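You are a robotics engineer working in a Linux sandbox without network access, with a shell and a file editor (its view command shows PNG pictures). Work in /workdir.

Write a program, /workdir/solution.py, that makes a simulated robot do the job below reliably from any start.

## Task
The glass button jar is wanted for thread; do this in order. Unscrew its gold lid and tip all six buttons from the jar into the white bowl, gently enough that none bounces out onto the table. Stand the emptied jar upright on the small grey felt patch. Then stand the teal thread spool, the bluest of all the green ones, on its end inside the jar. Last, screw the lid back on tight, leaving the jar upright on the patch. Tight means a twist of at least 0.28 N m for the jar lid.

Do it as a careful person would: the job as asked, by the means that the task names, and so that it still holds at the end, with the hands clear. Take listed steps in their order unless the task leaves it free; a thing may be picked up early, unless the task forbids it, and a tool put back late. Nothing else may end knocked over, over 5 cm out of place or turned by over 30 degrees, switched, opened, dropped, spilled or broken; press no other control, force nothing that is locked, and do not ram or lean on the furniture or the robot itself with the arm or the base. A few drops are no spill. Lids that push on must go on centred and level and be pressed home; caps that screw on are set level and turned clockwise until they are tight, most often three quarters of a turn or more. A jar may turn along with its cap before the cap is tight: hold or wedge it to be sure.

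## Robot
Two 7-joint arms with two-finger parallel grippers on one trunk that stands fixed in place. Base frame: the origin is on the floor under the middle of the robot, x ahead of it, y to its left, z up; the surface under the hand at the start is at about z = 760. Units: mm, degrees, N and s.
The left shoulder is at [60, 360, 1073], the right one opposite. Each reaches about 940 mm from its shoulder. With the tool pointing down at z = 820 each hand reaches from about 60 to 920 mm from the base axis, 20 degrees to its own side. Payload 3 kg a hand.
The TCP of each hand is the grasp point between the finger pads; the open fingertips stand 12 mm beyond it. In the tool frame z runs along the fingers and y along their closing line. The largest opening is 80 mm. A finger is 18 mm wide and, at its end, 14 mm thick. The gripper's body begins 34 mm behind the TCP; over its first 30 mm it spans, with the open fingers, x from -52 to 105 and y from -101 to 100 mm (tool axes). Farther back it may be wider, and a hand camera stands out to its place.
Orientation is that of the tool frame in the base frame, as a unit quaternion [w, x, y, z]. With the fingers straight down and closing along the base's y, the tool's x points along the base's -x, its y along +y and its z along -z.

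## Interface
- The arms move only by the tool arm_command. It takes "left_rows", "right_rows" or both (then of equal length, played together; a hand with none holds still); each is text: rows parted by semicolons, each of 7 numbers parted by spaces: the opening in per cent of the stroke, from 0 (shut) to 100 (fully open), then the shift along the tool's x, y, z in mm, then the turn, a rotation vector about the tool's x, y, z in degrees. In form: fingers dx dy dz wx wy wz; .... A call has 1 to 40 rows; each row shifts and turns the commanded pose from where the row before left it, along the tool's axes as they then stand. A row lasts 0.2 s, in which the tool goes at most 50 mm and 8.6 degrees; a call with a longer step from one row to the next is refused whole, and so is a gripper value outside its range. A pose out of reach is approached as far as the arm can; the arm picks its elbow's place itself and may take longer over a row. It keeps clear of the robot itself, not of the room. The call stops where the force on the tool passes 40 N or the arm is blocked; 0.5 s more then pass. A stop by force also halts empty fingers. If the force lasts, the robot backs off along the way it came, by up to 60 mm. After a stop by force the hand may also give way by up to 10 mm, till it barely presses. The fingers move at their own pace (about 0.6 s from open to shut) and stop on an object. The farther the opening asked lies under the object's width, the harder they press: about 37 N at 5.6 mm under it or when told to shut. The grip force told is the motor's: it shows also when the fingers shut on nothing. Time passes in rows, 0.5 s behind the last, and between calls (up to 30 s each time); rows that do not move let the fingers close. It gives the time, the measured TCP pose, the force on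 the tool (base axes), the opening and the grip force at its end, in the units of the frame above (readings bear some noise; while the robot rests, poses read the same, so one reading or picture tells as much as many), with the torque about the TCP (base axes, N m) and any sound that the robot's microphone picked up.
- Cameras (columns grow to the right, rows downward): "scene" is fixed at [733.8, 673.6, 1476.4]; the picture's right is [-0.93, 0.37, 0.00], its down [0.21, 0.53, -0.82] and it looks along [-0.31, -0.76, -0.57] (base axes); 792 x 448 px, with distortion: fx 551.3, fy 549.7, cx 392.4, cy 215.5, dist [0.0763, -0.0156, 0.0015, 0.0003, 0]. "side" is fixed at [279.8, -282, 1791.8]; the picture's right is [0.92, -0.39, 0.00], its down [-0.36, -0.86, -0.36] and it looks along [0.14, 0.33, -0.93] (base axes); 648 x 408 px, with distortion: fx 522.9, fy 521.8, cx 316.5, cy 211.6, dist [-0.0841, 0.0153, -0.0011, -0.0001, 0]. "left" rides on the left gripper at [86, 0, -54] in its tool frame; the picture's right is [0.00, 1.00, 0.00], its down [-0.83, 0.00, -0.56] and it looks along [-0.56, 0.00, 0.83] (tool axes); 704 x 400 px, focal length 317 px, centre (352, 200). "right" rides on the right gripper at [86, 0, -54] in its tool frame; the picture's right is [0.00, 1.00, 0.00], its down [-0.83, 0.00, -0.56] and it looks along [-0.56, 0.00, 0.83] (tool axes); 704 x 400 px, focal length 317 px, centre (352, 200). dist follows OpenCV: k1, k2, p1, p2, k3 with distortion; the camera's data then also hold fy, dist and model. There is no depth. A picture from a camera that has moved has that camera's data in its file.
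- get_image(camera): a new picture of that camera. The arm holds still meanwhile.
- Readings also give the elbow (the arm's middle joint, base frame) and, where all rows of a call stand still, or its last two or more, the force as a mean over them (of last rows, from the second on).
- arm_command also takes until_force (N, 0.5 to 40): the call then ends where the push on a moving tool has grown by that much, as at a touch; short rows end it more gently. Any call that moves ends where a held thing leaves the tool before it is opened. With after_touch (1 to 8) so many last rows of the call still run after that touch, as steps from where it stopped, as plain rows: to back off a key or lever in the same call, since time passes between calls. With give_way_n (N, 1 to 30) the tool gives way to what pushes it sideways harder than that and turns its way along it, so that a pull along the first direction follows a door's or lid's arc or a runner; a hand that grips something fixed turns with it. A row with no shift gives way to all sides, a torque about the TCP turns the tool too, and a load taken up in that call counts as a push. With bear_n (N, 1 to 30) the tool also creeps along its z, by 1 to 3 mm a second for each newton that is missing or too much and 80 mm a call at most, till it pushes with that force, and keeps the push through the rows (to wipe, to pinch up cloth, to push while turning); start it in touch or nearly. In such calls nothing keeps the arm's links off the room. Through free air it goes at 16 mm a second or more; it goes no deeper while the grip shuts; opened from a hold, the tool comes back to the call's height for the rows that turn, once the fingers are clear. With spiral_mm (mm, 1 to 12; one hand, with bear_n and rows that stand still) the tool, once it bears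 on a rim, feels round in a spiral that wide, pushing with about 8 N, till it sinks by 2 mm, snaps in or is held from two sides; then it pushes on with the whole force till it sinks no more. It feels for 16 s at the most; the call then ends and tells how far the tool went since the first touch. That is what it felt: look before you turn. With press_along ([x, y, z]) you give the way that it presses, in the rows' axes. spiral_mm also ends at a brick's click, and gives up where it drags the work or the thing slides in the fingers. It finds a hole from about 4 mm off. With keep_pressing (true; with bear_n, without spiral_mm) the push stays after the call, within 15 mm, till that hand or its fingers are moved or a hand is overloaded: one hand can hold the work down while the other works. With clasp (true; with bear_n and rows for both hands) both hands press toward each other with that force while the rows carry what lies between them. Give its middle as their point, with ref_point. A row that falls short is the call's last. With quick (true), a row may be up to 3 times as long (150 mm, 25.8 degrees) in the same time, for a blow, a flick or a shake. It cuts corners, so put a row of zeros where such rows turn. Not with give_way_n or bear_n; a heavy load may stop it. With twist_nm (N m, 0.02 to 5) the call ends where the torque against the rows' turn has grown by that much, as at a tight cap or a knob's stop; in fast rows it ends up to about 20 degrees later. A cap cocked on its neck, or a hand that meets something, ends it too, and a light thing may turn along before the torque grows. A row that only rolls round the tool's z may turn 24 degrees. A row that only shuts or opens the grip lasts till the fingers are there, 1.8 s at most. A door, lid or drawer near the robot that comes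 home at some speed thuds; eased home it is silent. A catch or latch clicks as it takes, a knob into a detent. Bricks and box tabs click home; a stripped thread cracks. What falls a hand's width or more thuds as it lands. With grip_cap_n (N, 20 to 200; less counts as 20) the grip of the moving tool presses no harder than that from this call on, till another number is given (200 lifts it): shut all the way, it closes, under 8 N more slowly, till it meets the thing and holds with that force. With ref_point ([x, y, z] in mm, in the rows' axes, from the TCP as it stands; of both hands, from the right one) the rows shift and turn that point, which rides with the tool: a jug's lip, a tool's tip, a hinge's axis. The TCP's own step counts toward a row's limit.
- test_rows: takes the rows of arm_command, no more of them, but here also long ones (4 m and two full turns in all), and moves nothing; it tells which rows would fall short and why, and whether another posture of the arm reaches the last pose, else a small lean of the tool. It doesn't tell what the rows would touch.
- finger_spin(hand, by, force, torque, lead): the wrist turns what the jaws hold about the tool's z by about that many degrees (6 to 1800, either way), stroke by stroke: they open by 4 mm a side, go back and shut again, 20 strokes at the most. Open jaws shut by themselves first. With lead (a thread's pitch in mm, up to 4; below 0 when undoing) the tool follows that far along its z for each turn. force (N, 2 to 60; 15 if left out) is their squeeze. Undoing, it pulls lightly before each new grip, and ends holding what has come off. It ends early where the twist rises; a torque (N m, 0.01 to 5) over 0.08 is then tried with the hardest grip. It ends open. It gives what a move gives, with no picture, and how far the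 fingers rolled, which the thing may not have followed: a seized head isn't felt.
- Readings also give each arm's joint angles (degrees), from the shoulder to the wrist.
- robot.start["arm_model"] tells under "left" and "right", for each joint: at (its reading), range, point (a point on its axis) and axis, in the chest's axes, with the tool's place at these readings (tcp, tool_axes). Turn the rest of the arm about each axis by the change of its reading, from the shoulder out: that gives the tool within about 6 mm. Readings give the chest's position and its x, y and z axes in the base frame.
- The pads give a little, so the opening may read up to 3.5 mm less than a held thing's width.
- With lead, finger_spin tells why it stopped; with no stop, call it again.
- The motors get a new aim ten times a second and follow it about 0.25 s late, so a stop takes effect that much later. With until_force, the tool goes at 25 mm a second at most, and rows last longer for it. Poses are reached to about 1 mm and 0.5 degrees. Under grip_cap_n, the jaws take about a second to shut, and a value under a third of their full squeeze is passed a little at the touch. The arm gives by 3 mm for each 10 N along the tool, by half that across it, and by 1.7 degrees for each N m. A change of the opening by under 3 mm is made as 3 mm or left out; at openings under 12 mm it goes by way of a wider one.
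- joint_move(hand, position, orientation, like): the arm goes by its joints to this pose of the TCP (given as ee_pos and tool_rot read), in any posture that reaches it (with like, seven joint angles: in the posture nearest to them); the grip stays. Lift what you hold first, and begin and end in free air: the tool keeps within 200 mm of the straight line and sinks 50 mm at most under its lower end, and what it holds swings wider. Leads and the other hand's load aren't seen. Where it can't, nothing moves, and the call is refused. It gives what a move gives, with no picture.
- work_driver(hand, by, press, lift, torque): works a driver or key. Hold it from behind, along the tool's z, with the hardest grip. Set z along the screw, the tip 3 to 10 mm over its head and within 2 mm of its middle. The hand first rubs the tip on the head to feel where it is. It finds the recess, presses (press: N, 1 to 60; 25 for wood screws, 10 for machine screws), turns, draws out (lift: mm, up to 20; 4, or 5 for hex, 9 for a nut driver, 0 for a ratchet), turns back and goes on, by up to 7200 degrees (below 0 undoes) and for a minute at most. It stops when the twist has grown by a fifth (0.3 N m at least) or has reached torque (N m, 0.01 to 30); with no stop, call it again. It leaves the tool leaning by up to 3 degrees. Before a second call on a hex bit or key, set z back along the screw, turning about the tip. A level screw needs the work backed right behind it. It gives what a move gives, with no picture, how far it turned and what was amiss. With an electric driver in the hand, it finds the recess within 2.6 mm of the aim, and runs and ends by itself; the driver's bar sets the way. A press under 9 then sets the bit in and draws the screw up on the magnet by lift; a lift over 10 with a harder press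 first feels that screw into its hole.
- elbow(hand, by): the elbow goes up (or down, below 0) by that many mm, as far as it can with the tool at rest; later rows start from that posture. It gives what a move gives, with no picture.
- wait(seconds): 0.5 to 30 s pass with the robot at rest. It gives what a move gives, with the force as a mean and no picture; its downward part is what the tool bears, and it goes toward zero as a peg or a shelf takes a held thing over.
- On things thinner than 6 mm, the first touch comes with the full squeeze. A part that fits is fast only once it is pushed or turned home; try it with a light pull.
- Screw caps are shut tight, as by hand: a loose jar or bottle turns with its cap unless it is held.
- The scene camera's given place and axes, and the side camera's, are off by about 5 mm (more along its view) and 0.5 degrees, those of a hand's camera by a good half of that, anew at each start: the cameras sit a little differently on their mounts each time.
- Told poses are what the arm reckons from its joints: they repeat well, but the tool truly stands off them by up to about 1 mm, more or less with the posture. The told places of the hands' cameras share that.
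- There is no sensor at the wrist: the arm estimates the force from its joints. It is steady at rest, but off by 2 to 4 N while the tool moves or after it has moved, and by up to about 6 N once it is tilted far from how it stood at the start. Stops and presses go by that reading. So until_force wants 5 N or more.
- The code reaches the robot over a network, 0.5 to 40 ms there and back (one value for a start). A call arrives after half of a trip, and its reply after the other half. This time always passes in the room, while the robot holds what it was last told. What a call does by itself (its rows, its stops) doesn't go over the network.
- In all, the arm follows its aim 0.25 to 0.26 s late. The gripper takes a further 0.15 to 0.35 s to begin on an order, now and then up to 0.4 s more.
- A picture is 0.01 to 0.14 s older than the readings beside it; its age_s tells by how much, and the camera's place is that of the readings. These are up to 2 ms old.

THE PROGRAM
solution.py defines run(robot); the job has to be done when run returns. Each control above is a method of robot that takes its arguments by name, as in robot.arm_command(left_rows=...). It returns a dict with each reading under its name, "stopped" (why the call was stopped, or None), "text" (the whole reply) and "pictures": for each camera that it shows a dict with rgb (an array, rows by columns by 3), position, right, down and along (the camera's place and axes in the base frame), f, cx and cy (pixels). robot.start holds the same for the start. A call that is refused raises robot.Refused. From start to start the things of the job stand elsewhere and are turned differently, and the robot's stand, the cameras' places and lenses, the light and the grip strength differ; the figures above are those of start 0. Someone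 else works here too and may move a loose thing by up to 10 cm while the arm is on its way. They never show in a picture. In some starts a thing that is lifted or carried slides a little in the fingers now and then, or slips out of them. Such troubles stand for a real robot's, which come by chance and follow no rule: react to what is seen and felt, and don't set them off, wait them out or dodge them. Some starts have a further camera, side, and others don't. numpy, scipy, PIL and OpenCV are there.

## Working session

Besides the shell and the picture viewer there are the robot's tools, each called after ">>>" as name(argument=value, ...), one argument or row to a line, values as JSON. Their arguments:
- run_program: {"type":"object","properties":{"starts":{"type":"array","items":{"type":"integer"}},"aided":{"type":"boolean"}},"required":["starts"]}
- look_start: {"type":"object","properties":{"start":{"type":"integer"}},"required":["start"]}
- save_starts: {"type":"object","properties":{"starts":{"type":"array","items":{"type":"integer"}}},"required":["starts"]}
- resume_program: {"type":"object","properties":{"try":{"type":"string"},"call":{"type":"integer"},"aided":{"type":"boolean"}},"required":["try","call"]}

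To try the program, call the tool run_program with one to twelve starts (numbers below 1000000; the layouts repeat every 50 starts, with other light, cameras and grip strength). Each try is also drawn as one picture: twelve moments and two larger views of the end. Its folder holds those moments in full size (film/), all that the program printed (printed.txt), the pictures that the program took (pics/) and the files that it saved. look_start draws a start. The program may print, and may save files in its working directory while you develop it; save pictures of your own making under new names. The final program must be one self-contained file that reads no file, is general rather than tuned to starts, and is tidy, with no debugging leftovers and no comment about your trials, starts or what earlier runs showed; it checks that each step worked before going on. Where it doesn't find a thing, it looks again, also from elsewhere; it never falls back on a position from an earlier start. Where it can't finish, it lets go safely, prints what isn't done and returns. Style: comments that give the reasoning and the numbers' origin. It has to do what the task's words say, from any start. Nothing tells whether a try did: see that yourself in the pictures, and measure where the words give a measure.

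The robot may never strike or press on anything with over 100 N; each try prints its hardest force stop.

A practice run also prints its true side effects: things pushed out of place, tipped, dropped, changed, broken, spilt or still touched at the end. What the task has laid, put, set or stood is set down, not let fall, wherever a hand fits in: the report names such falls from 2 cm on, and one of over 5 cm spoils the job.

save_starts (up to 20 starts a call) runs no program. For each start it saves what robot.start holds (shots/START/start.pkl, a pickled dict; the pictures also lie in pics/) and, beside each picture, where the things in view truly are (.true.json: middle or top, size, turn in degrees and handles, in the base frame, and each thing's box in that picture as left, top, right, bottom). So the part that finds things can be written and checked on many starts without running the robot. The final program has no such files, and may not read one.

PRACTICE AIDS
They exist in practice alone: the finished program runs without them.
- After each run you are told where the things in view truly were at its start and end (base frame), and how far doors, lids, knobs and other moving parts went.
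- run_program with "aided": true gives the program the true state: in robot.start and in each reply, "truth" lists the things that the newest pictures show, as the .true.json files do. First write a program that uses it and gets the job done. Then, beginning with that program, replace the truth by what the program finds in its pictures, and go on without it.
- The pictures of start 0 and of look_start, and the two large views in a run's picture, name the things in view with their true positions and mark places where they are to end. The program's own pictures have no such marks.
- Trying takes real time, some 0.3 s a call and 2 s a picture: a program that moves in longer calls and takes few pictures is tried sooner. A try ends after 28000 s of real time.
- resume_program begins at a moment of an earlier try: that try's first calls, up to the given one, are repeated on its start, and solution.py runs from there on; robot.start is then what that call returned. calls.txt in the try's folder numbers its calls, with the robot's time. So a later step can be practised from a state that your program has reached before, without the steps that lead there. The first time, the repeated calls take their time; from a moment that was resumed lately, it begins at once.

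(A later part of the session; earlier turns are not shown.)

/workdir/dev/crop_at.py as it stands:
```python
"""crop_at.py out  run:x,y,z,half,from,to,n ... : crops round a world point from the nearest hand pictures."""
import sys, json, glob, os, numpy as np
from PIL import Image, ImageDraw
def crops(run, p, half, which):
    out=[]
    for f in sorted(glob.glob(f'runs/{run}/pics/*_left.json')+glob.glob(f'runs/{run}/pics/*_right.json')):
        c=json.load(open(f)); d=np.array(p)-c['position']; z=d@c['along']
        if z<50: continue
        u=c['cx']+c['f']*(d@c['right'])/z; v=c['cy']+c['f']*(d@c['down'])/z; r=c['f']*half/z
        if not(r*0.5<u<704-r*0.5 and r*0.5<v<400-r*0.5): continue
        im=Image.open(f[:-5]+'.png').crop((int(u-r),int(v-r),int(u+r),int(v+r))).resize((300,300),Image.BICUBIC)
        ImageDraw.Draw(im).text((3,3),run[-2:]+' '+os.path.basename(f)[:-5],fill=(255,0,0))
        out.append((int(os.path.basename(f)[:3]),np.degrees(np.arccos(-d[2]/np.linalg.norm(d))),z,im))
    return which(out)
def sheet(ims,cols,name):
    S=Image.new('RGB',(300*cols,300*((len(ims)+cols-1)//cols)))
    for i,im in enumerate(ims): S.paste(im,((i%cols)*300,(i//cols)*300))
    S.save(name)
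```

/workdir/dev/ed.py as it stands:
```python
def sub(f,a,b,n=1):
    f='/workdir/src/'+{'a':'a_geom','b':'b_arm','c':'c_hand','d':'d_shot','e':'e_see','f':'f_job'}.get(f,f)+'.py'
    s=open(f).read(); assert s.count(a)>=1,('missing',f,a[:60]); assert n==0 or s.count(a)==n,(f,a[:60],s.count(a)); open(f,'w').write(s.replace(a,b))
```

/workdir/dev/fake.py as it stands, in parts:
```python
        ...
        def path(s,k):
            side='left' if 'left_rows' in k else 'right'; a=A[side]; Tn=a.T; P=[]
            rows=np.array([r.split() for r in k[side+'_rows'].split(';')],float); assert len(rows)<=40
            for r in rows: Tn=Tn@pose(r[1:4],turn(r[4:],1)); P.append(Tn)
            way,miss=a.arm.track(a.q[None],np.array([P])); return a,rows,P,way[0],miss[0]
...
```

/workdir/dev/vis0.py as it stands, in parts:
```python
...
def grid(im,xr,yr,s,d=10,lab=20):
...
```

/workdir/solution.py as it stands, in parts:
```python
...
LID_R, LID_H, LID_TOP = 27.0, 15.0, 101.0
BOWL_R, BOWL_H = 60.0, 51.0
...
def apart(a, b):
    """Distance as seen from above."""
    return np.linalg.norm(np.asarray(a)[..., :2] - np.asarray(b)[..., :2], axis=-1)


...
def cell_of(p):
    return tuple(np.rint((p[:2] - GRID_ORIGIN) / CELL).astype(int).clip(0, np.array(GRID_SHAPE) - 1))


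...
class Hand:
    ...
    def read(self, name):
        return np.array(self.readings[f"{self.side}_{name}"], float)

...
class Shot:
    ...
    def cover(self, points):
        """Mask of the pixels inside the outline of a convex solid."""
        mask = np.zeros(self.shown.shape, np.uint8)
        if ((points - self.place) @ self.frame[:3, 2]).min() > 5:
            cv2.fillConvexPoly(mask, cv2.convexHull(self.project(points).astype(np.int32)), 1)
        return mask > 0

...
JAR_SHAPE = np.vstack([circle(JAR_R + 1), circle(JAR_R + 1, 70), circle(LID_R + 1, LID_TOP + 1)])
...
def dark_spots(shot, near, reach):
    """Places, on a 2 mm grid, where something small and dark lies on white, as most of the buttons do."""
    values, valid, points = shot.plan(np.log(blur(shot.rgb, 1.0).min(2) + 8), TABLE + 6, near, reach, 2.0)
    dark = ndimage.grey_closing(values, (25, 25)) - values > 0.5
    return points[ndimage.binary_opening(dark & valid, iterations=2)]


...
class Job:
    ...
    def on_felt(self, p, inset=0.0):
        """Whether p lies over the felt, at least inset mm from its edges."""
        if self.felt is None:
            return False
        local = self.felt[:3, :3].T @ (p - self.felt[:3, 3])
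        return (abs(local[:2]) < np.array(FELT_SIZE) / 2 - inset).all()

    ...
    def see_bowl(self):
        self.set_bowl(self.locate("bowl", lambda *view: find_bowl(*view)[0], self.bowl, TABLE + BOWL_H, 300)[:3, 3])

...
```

View /tmp/m.png

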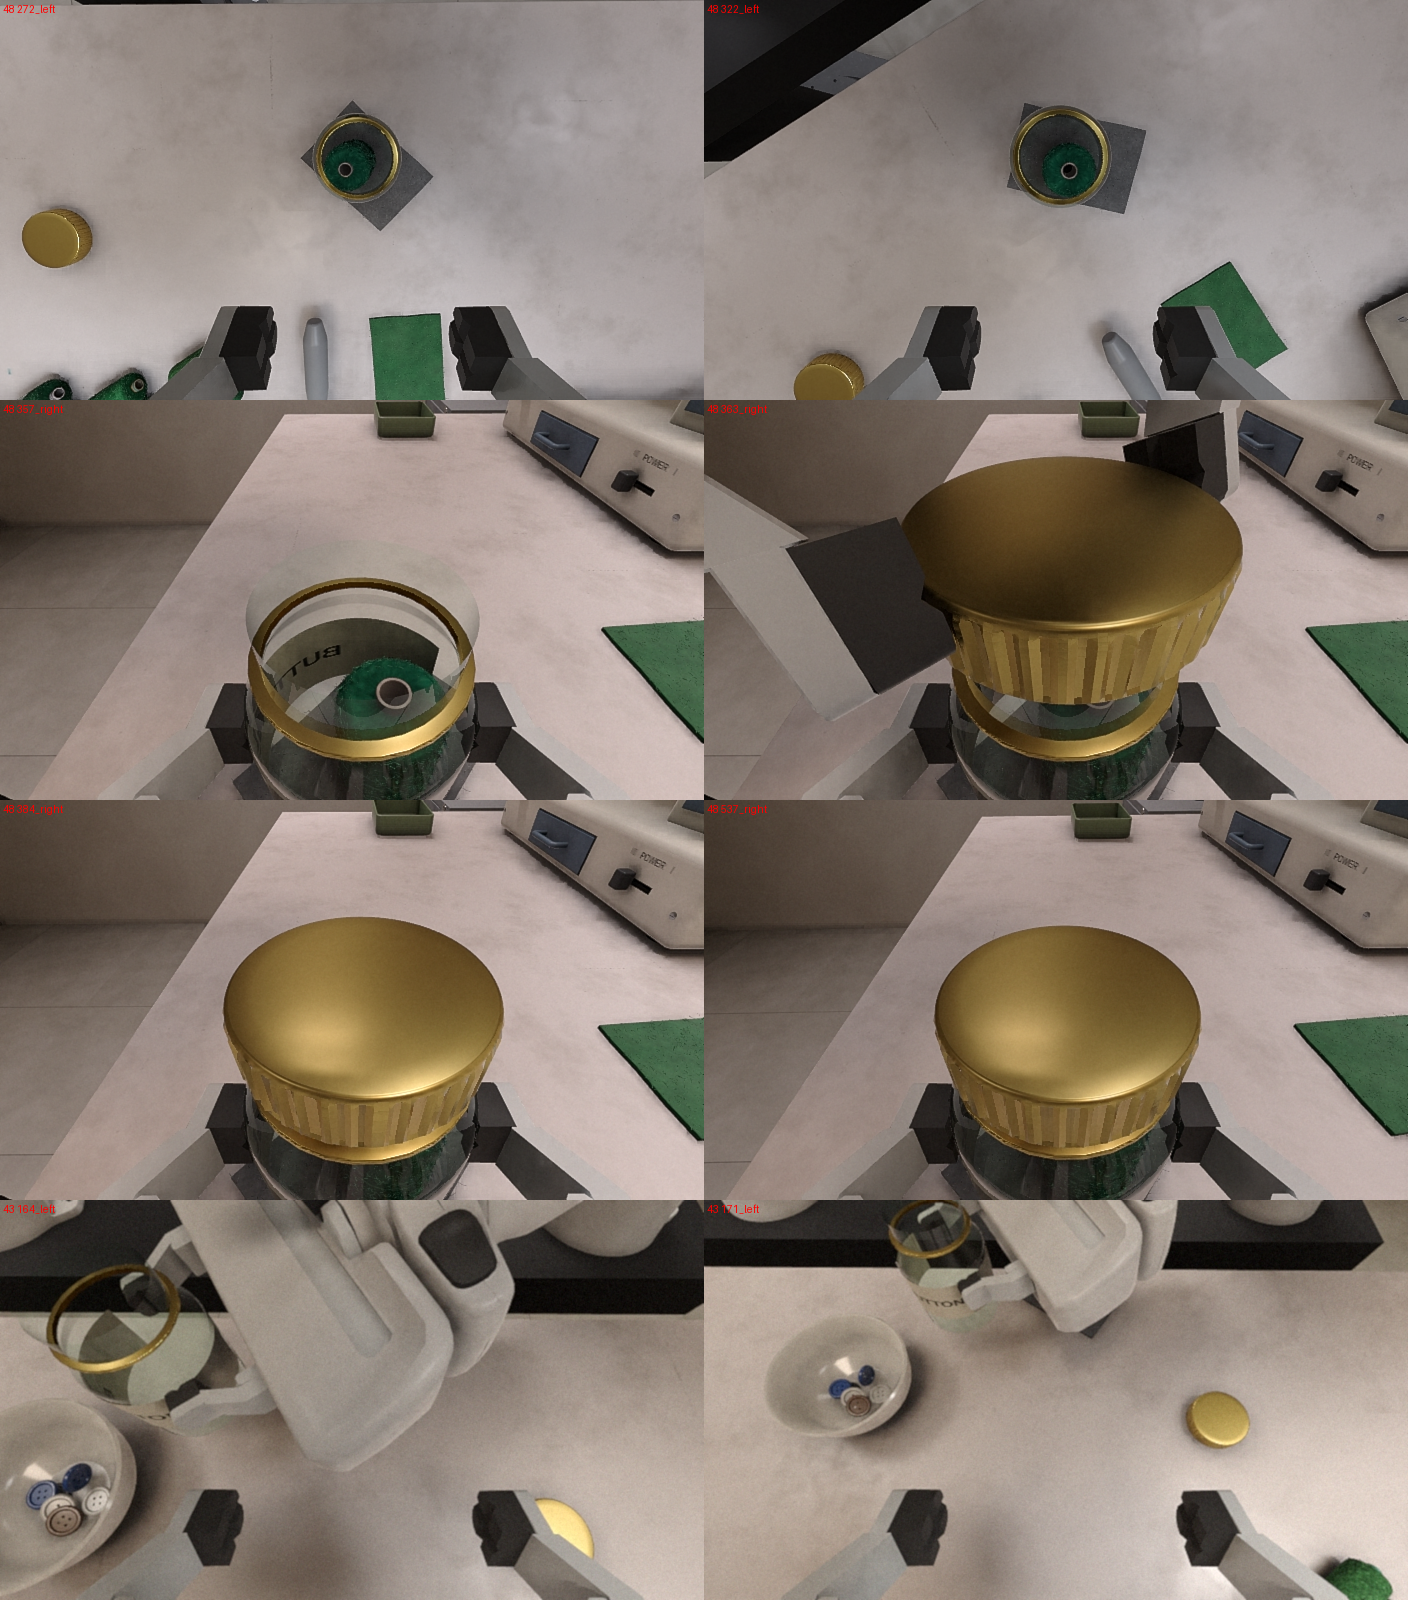

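```bash
cd /workdir; cp solution.py dev/solution_080.py; grep -n "def locate" -A40 src/f_job.py; grep -n "def look" -A32 src/c_hand.py; grep -n "see_bowl" src/f_job.py
```

```text
208:    def locate(self, name, find, guess, z, distance, hand=None, **directions):
209-        """Pose of a thing, from a near look at where it was; failing that, from other and wider looks."""
210-        hand = hand or self.worker
211-        looks = [] if guess is None else [(guess, True), (guess, True), (guess, False)]
212-        looks += [((x, y), False) for x in (350, 580, 780) for y in (50, 330, -230)]
213-        failed = self.blind.setdefault(name, [])
214-        for _ in range(len(looks) + 5):
215-            if not looks:
216-                break
217-            place, near = looks.pop(0)
218-            target = at_height(place, z)
219-            try:
220-                shot = hand.look(target, distance if near else 340, avoid=failed, **directions if near else {})
221-            except Trouble:
222-                continue
223-            T = find(shot, target, 110 if near else 300)
224-            if T is None:
225-                failed.append(shot.place)
226-            elif near and apart(T[:3, 3], target) < 25:
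227-                failed.clear()
228-                self.shot = shot
229-                return T
230-            else:
231-                looks.insert(0, (T[:3, 3], True))
232-        raise Trouble(f"the {name} was not found")
233-
234-    def on_felt(self, p, inset=0.0):
235-        """Whether p lies over the felt, at least inset mm from its edges."""
236-        if self.felt is None:
237-            return False
238-        local = self.felt[:3, :3].T @ (p - self.felt[:3, 3])
239-        return (abs(local[:2]) < np.array(FELT_SIZE) / 2 - inset).all()
240-
241-    def set_jar(self, p):
242-        self.jar = at_height(p, TABLE + FELT_H * self.on_felt(p))
243-        self.world.things["jar"] = (self.jar, JAR_R, LID_TOP + 3)
244-
245-    def jar_in(self, shot, near, reach):
246-        """The standing jar in a picture, by its lid or else by the ring on its neck."""
247-        base = TABLE + FELT_H * self.on_felt(near)
248-        T = find_lid(shot, base + LID_TOP, near, reach, CAPPED_SHAPE, (5, 5, 3, 0.01, 0.01, 0.01))
283:    def look(self, target, distance, slants=(0, 15, -15, 30, -30), headings=range(0, 360, 30), avoid=()):
284-        """Take a picture of target from the handiest of these directions.
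285-
286-        The other arm should not stand in the line of sight, nor the camera at a place in avoid.
287-        """
288-        views = [self.view(target, distance, h, s) for h in headings for s in slants]
289-        places = np.array([(T @ self.mount)[:3, 3] for T in views])
290-        others, radii = self.other.arm.balls(self.other.q, self.other.load)
291-        gaps = np.array([(cdist(np.linspace(p, target, 10), others) - radii).min() for p in places])
292-        repeats = sum(closeness(np.linalg.norm(places - p, axis=1), distance / 2) for p in avoid)
293-        self.reach([[T] for T in views], bias=8 * closeness(gaps, 70) + 8 * repeats)
294-        shot = self.shoot()
295-        shot.hide_gripper(self.other.pose, self.other.read("opening"), 4)
296-        self.other.hide_load(shot)
297-        return shot
298-
299-
170:        self.see_bowl()
259:    def see_bowl(self):
640:            self.see_bowl()
653:            self.see_bowl()
727:        self.see_bowl()
```

```bash
cd /workdir && python3 - <<'E'
exec(open('dev/ed.py').read())
sub('f','''        self.see_bowl()
        self.shot.shown[self.shot.cover(JAR_SHAPE + self.jar)] = 0
        spots = dark_spots(self.shot, self.bowl, 160)
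        outside = [p for p in spots if apart(p, self.bowl) > BOWL_R + 15 and apart(p, self.lid) > LID_R + 25
                   and not self.on_felt(p, -15) and self.world.bare[cell_of(p)] > 30]
        # One button covers about 70 points of the grid.
        if (apart(spots, self.bowl) < BOWL_R).sum() < 40 or len(outside) > 40:
            self.flaws.append("not all buttons seem to lie in the bowl")
''','''        for _ in range(2):
            self.see_bowl()
            self.shot.shown[self.shot.cover(JAR_SHAPE + self.jar)] = 0
            spots = dark_spots(self.shot, self.bowl, 160)
            outside = [p for p in spots if apart(p, self.bowl) > BOWL_R + 15 and apart(p, self.lid) > LID_R + 25
                       and not self.on_felt(p, -15) and self.world.bare[cell_of(p)] > 30]
            if len(outside) > 40:   # one button covers about 70 points of the grid
                break
            if (apart(spots, self.bowl) < BOWL_R).sum() >= 40:
                return
            self.blind["bowl"].append(self.shot.place)   # a lamp's glare can pale them, so look from elsewhere
        self.flaws.append("not all buttons seem to lie in the bowl")
''')
E
./mk; diff dev/solution_080.py solution.py; python3 -c "import ast;ast.parse(open('solution.py').read())"; awk 'length>120' solution.py | wc -l
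```

```text
2316 solution.py
1841,1848c1841,1852
<         self.see_bowl()
<         self.shot.shown[self.shot.cover(JAR_SHAPE + self.jar)] = 0
<         spots = dark_spots(self.shot, self.bowl, 160)
<         outside = [p for p in spots if apart(p, self.bowl) > BOWL_R + 15 and apart(p, self.lid) > LID_R + 25
<                    and not self.on_felt(p, -15) and self.world.bare[cell_of(p)] > 30]
<         # One button covers about 70 points of the grid.
<         if (apart(spots, self.bowl) < BOWL_R).sum() < 40 or len(outside) > 40:
<             self.flaws.append("not all buttons seem to lie in the bowl")
---
>         for _ in range(2):
>             self.see_bowl()
>             self.shot.shown[self.shot.cover(JAR_SHAPE + self.jar)] = 0
>             spots = dark_spots(self.shot, self.bowl, 160)
>             outside = [p for p in spots if apart(p, self.bowl) > BOWL_R + 15 and apart(p, self.lid) > LID_R + 25
>                        and not self.on_felt(p, -15) and self.world.bare[cell_of(p)] > 30]
>             if len(outside) > 40:   # one button covers about 70 points of the grid
>                 break
>             if (apart(spots, self.bowl) < BOWL_R).sum() >= 40:
>                 return
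>             self.blind["bowl"].append(self.shot.place)   # a lamp's glare can pale them, so look from elsewhere
>         self.flaws.append("not all buttons seem to lie in the bowl")
0
```

>>> run_program(
  starts=[40],
)

```text
start 40: the program ran to its end; ended at 476 s after 318 calls; force stops 0; side effects: none; picture: runs/081_start40/film.png
truly, at the start (base frame, mm): button jar middle [351.0, 27.0, 809.0], turned 61.0 degrees; damping bowl middle [519.0, 74.0, 786.0], turned 27.0 degrees; button middle [358.0, 39.0, 766.0], turned 61.0 degrees; button middle [337.0, 27.0, 766.0], turned 101.0 degrees; button middle [344.0, 39.0, 769.0], turned -179.0 degrees; button middle [344.0, 15.0, 769.0], turned -139.0 degrees; felt patch middle [515.0, 388.0, 761.0], turned -103.0 degrees; thread spool middle [808.0, 139.0, 778.0], turned 31.0 degrees; snap press lever middle [812.0, -210.0, 1070.0], turned to -0.0 degrees (shut 0.0, open 32.0); handwheel middle [755.0, 581.0, 975.0], turned to -0.0 degrees (shut 0.0, open 360.0); bobbin winder shaft middle [745.0, 640.0, 1039.0], turned to 0.0 degrees (shut 0.0, open 360.0); press ram middle [872.0, -210.0, 922.0], slid to -0.0 (shut 0.0, open 39.0); stitch length dial middle [694.0, 651.0, 978.0], turned to -20.0 degrees (shut -60.0, open 60.0); bobbin winder lever middle [737.0, 692.0, 1043.0], slid to 0.0 (shut 0.0, open 20.0); lint roller middle [669.0, 396.0, 785.0], turned 1.0 degrees; sticky tape roll middle [742.0, -283.0, 805.0], turned -8.0 degrees
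truly, at the end (base frame, mm): button jar middle [515.0, 388.0, 812.0], turned 75.0 degrees; damping bowl middle [519.0, 74.0, 786.0], turned 27.0 degrees; felt patch middle [516.0, 388.0, 761.0], turned -103.0 degrees; thread spool middle [514.0, 388.0, 795.0], turned -145.0 degrees; jar lid middle [515.0, 388.0, 857.0], turned -168.0 degrees
truly, parts that move: snap press lever turns from 0 (shut) to 32 (open) degrees: -0 at the start, -0 to -0 on the way, -0 at the end; handwheel turns from 0 (shut) to 360 (open) degrees: -0 at the start, -0 to -0 on the way, -0 at the end; bobbin winder shaft turns from 0 (shut) to 360 (open) degrees: 0 at the start, 0 to 0 on the way, 0 at the end; press ram slides from 0 (shut) to 39 (open) mm: -0 at the start, -0 to -0 on the way, -0 at the end; stitch length dial turns from -60 (shut) to 60 (open) degrees: -20 at the start, -20 to -20 on the way, -20 at the end; bobbin winder lever slides from 0 (shut) to 20 (open) mm: 0 at the start, 0 to 0 on the way, 0 at the end; lint roller drum turns from 0 (shut) to 360 (open) degrees: 0 at the start, 0 to 0 on the way, 0 at the end; stitch pattern dial turns from -60 (shut) to 60 (open) degrees: -60 at the start, -60 to -60 on the way, -60 at the end
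The lid is tightened to about 0.60 N m.
Done.
```

```bash
cd /workdir; python3 - <<'E'
import sys; sys.path.insert(0,'/workdir/dev')
from crop_at import *
def w(o):
    o=[x for x in o if x[0]>150 and x[1]<48]
    print([(x[0],int(x[1]),int(x[2])) for x in o])
    return [x[3] for x in o[:5]]
sheet(crops('081_start40',(519,74,772),48,w),5,'/tmp/m.png')
E
```

```text
[(156, 40, 251), (184, 12, 331)]
```

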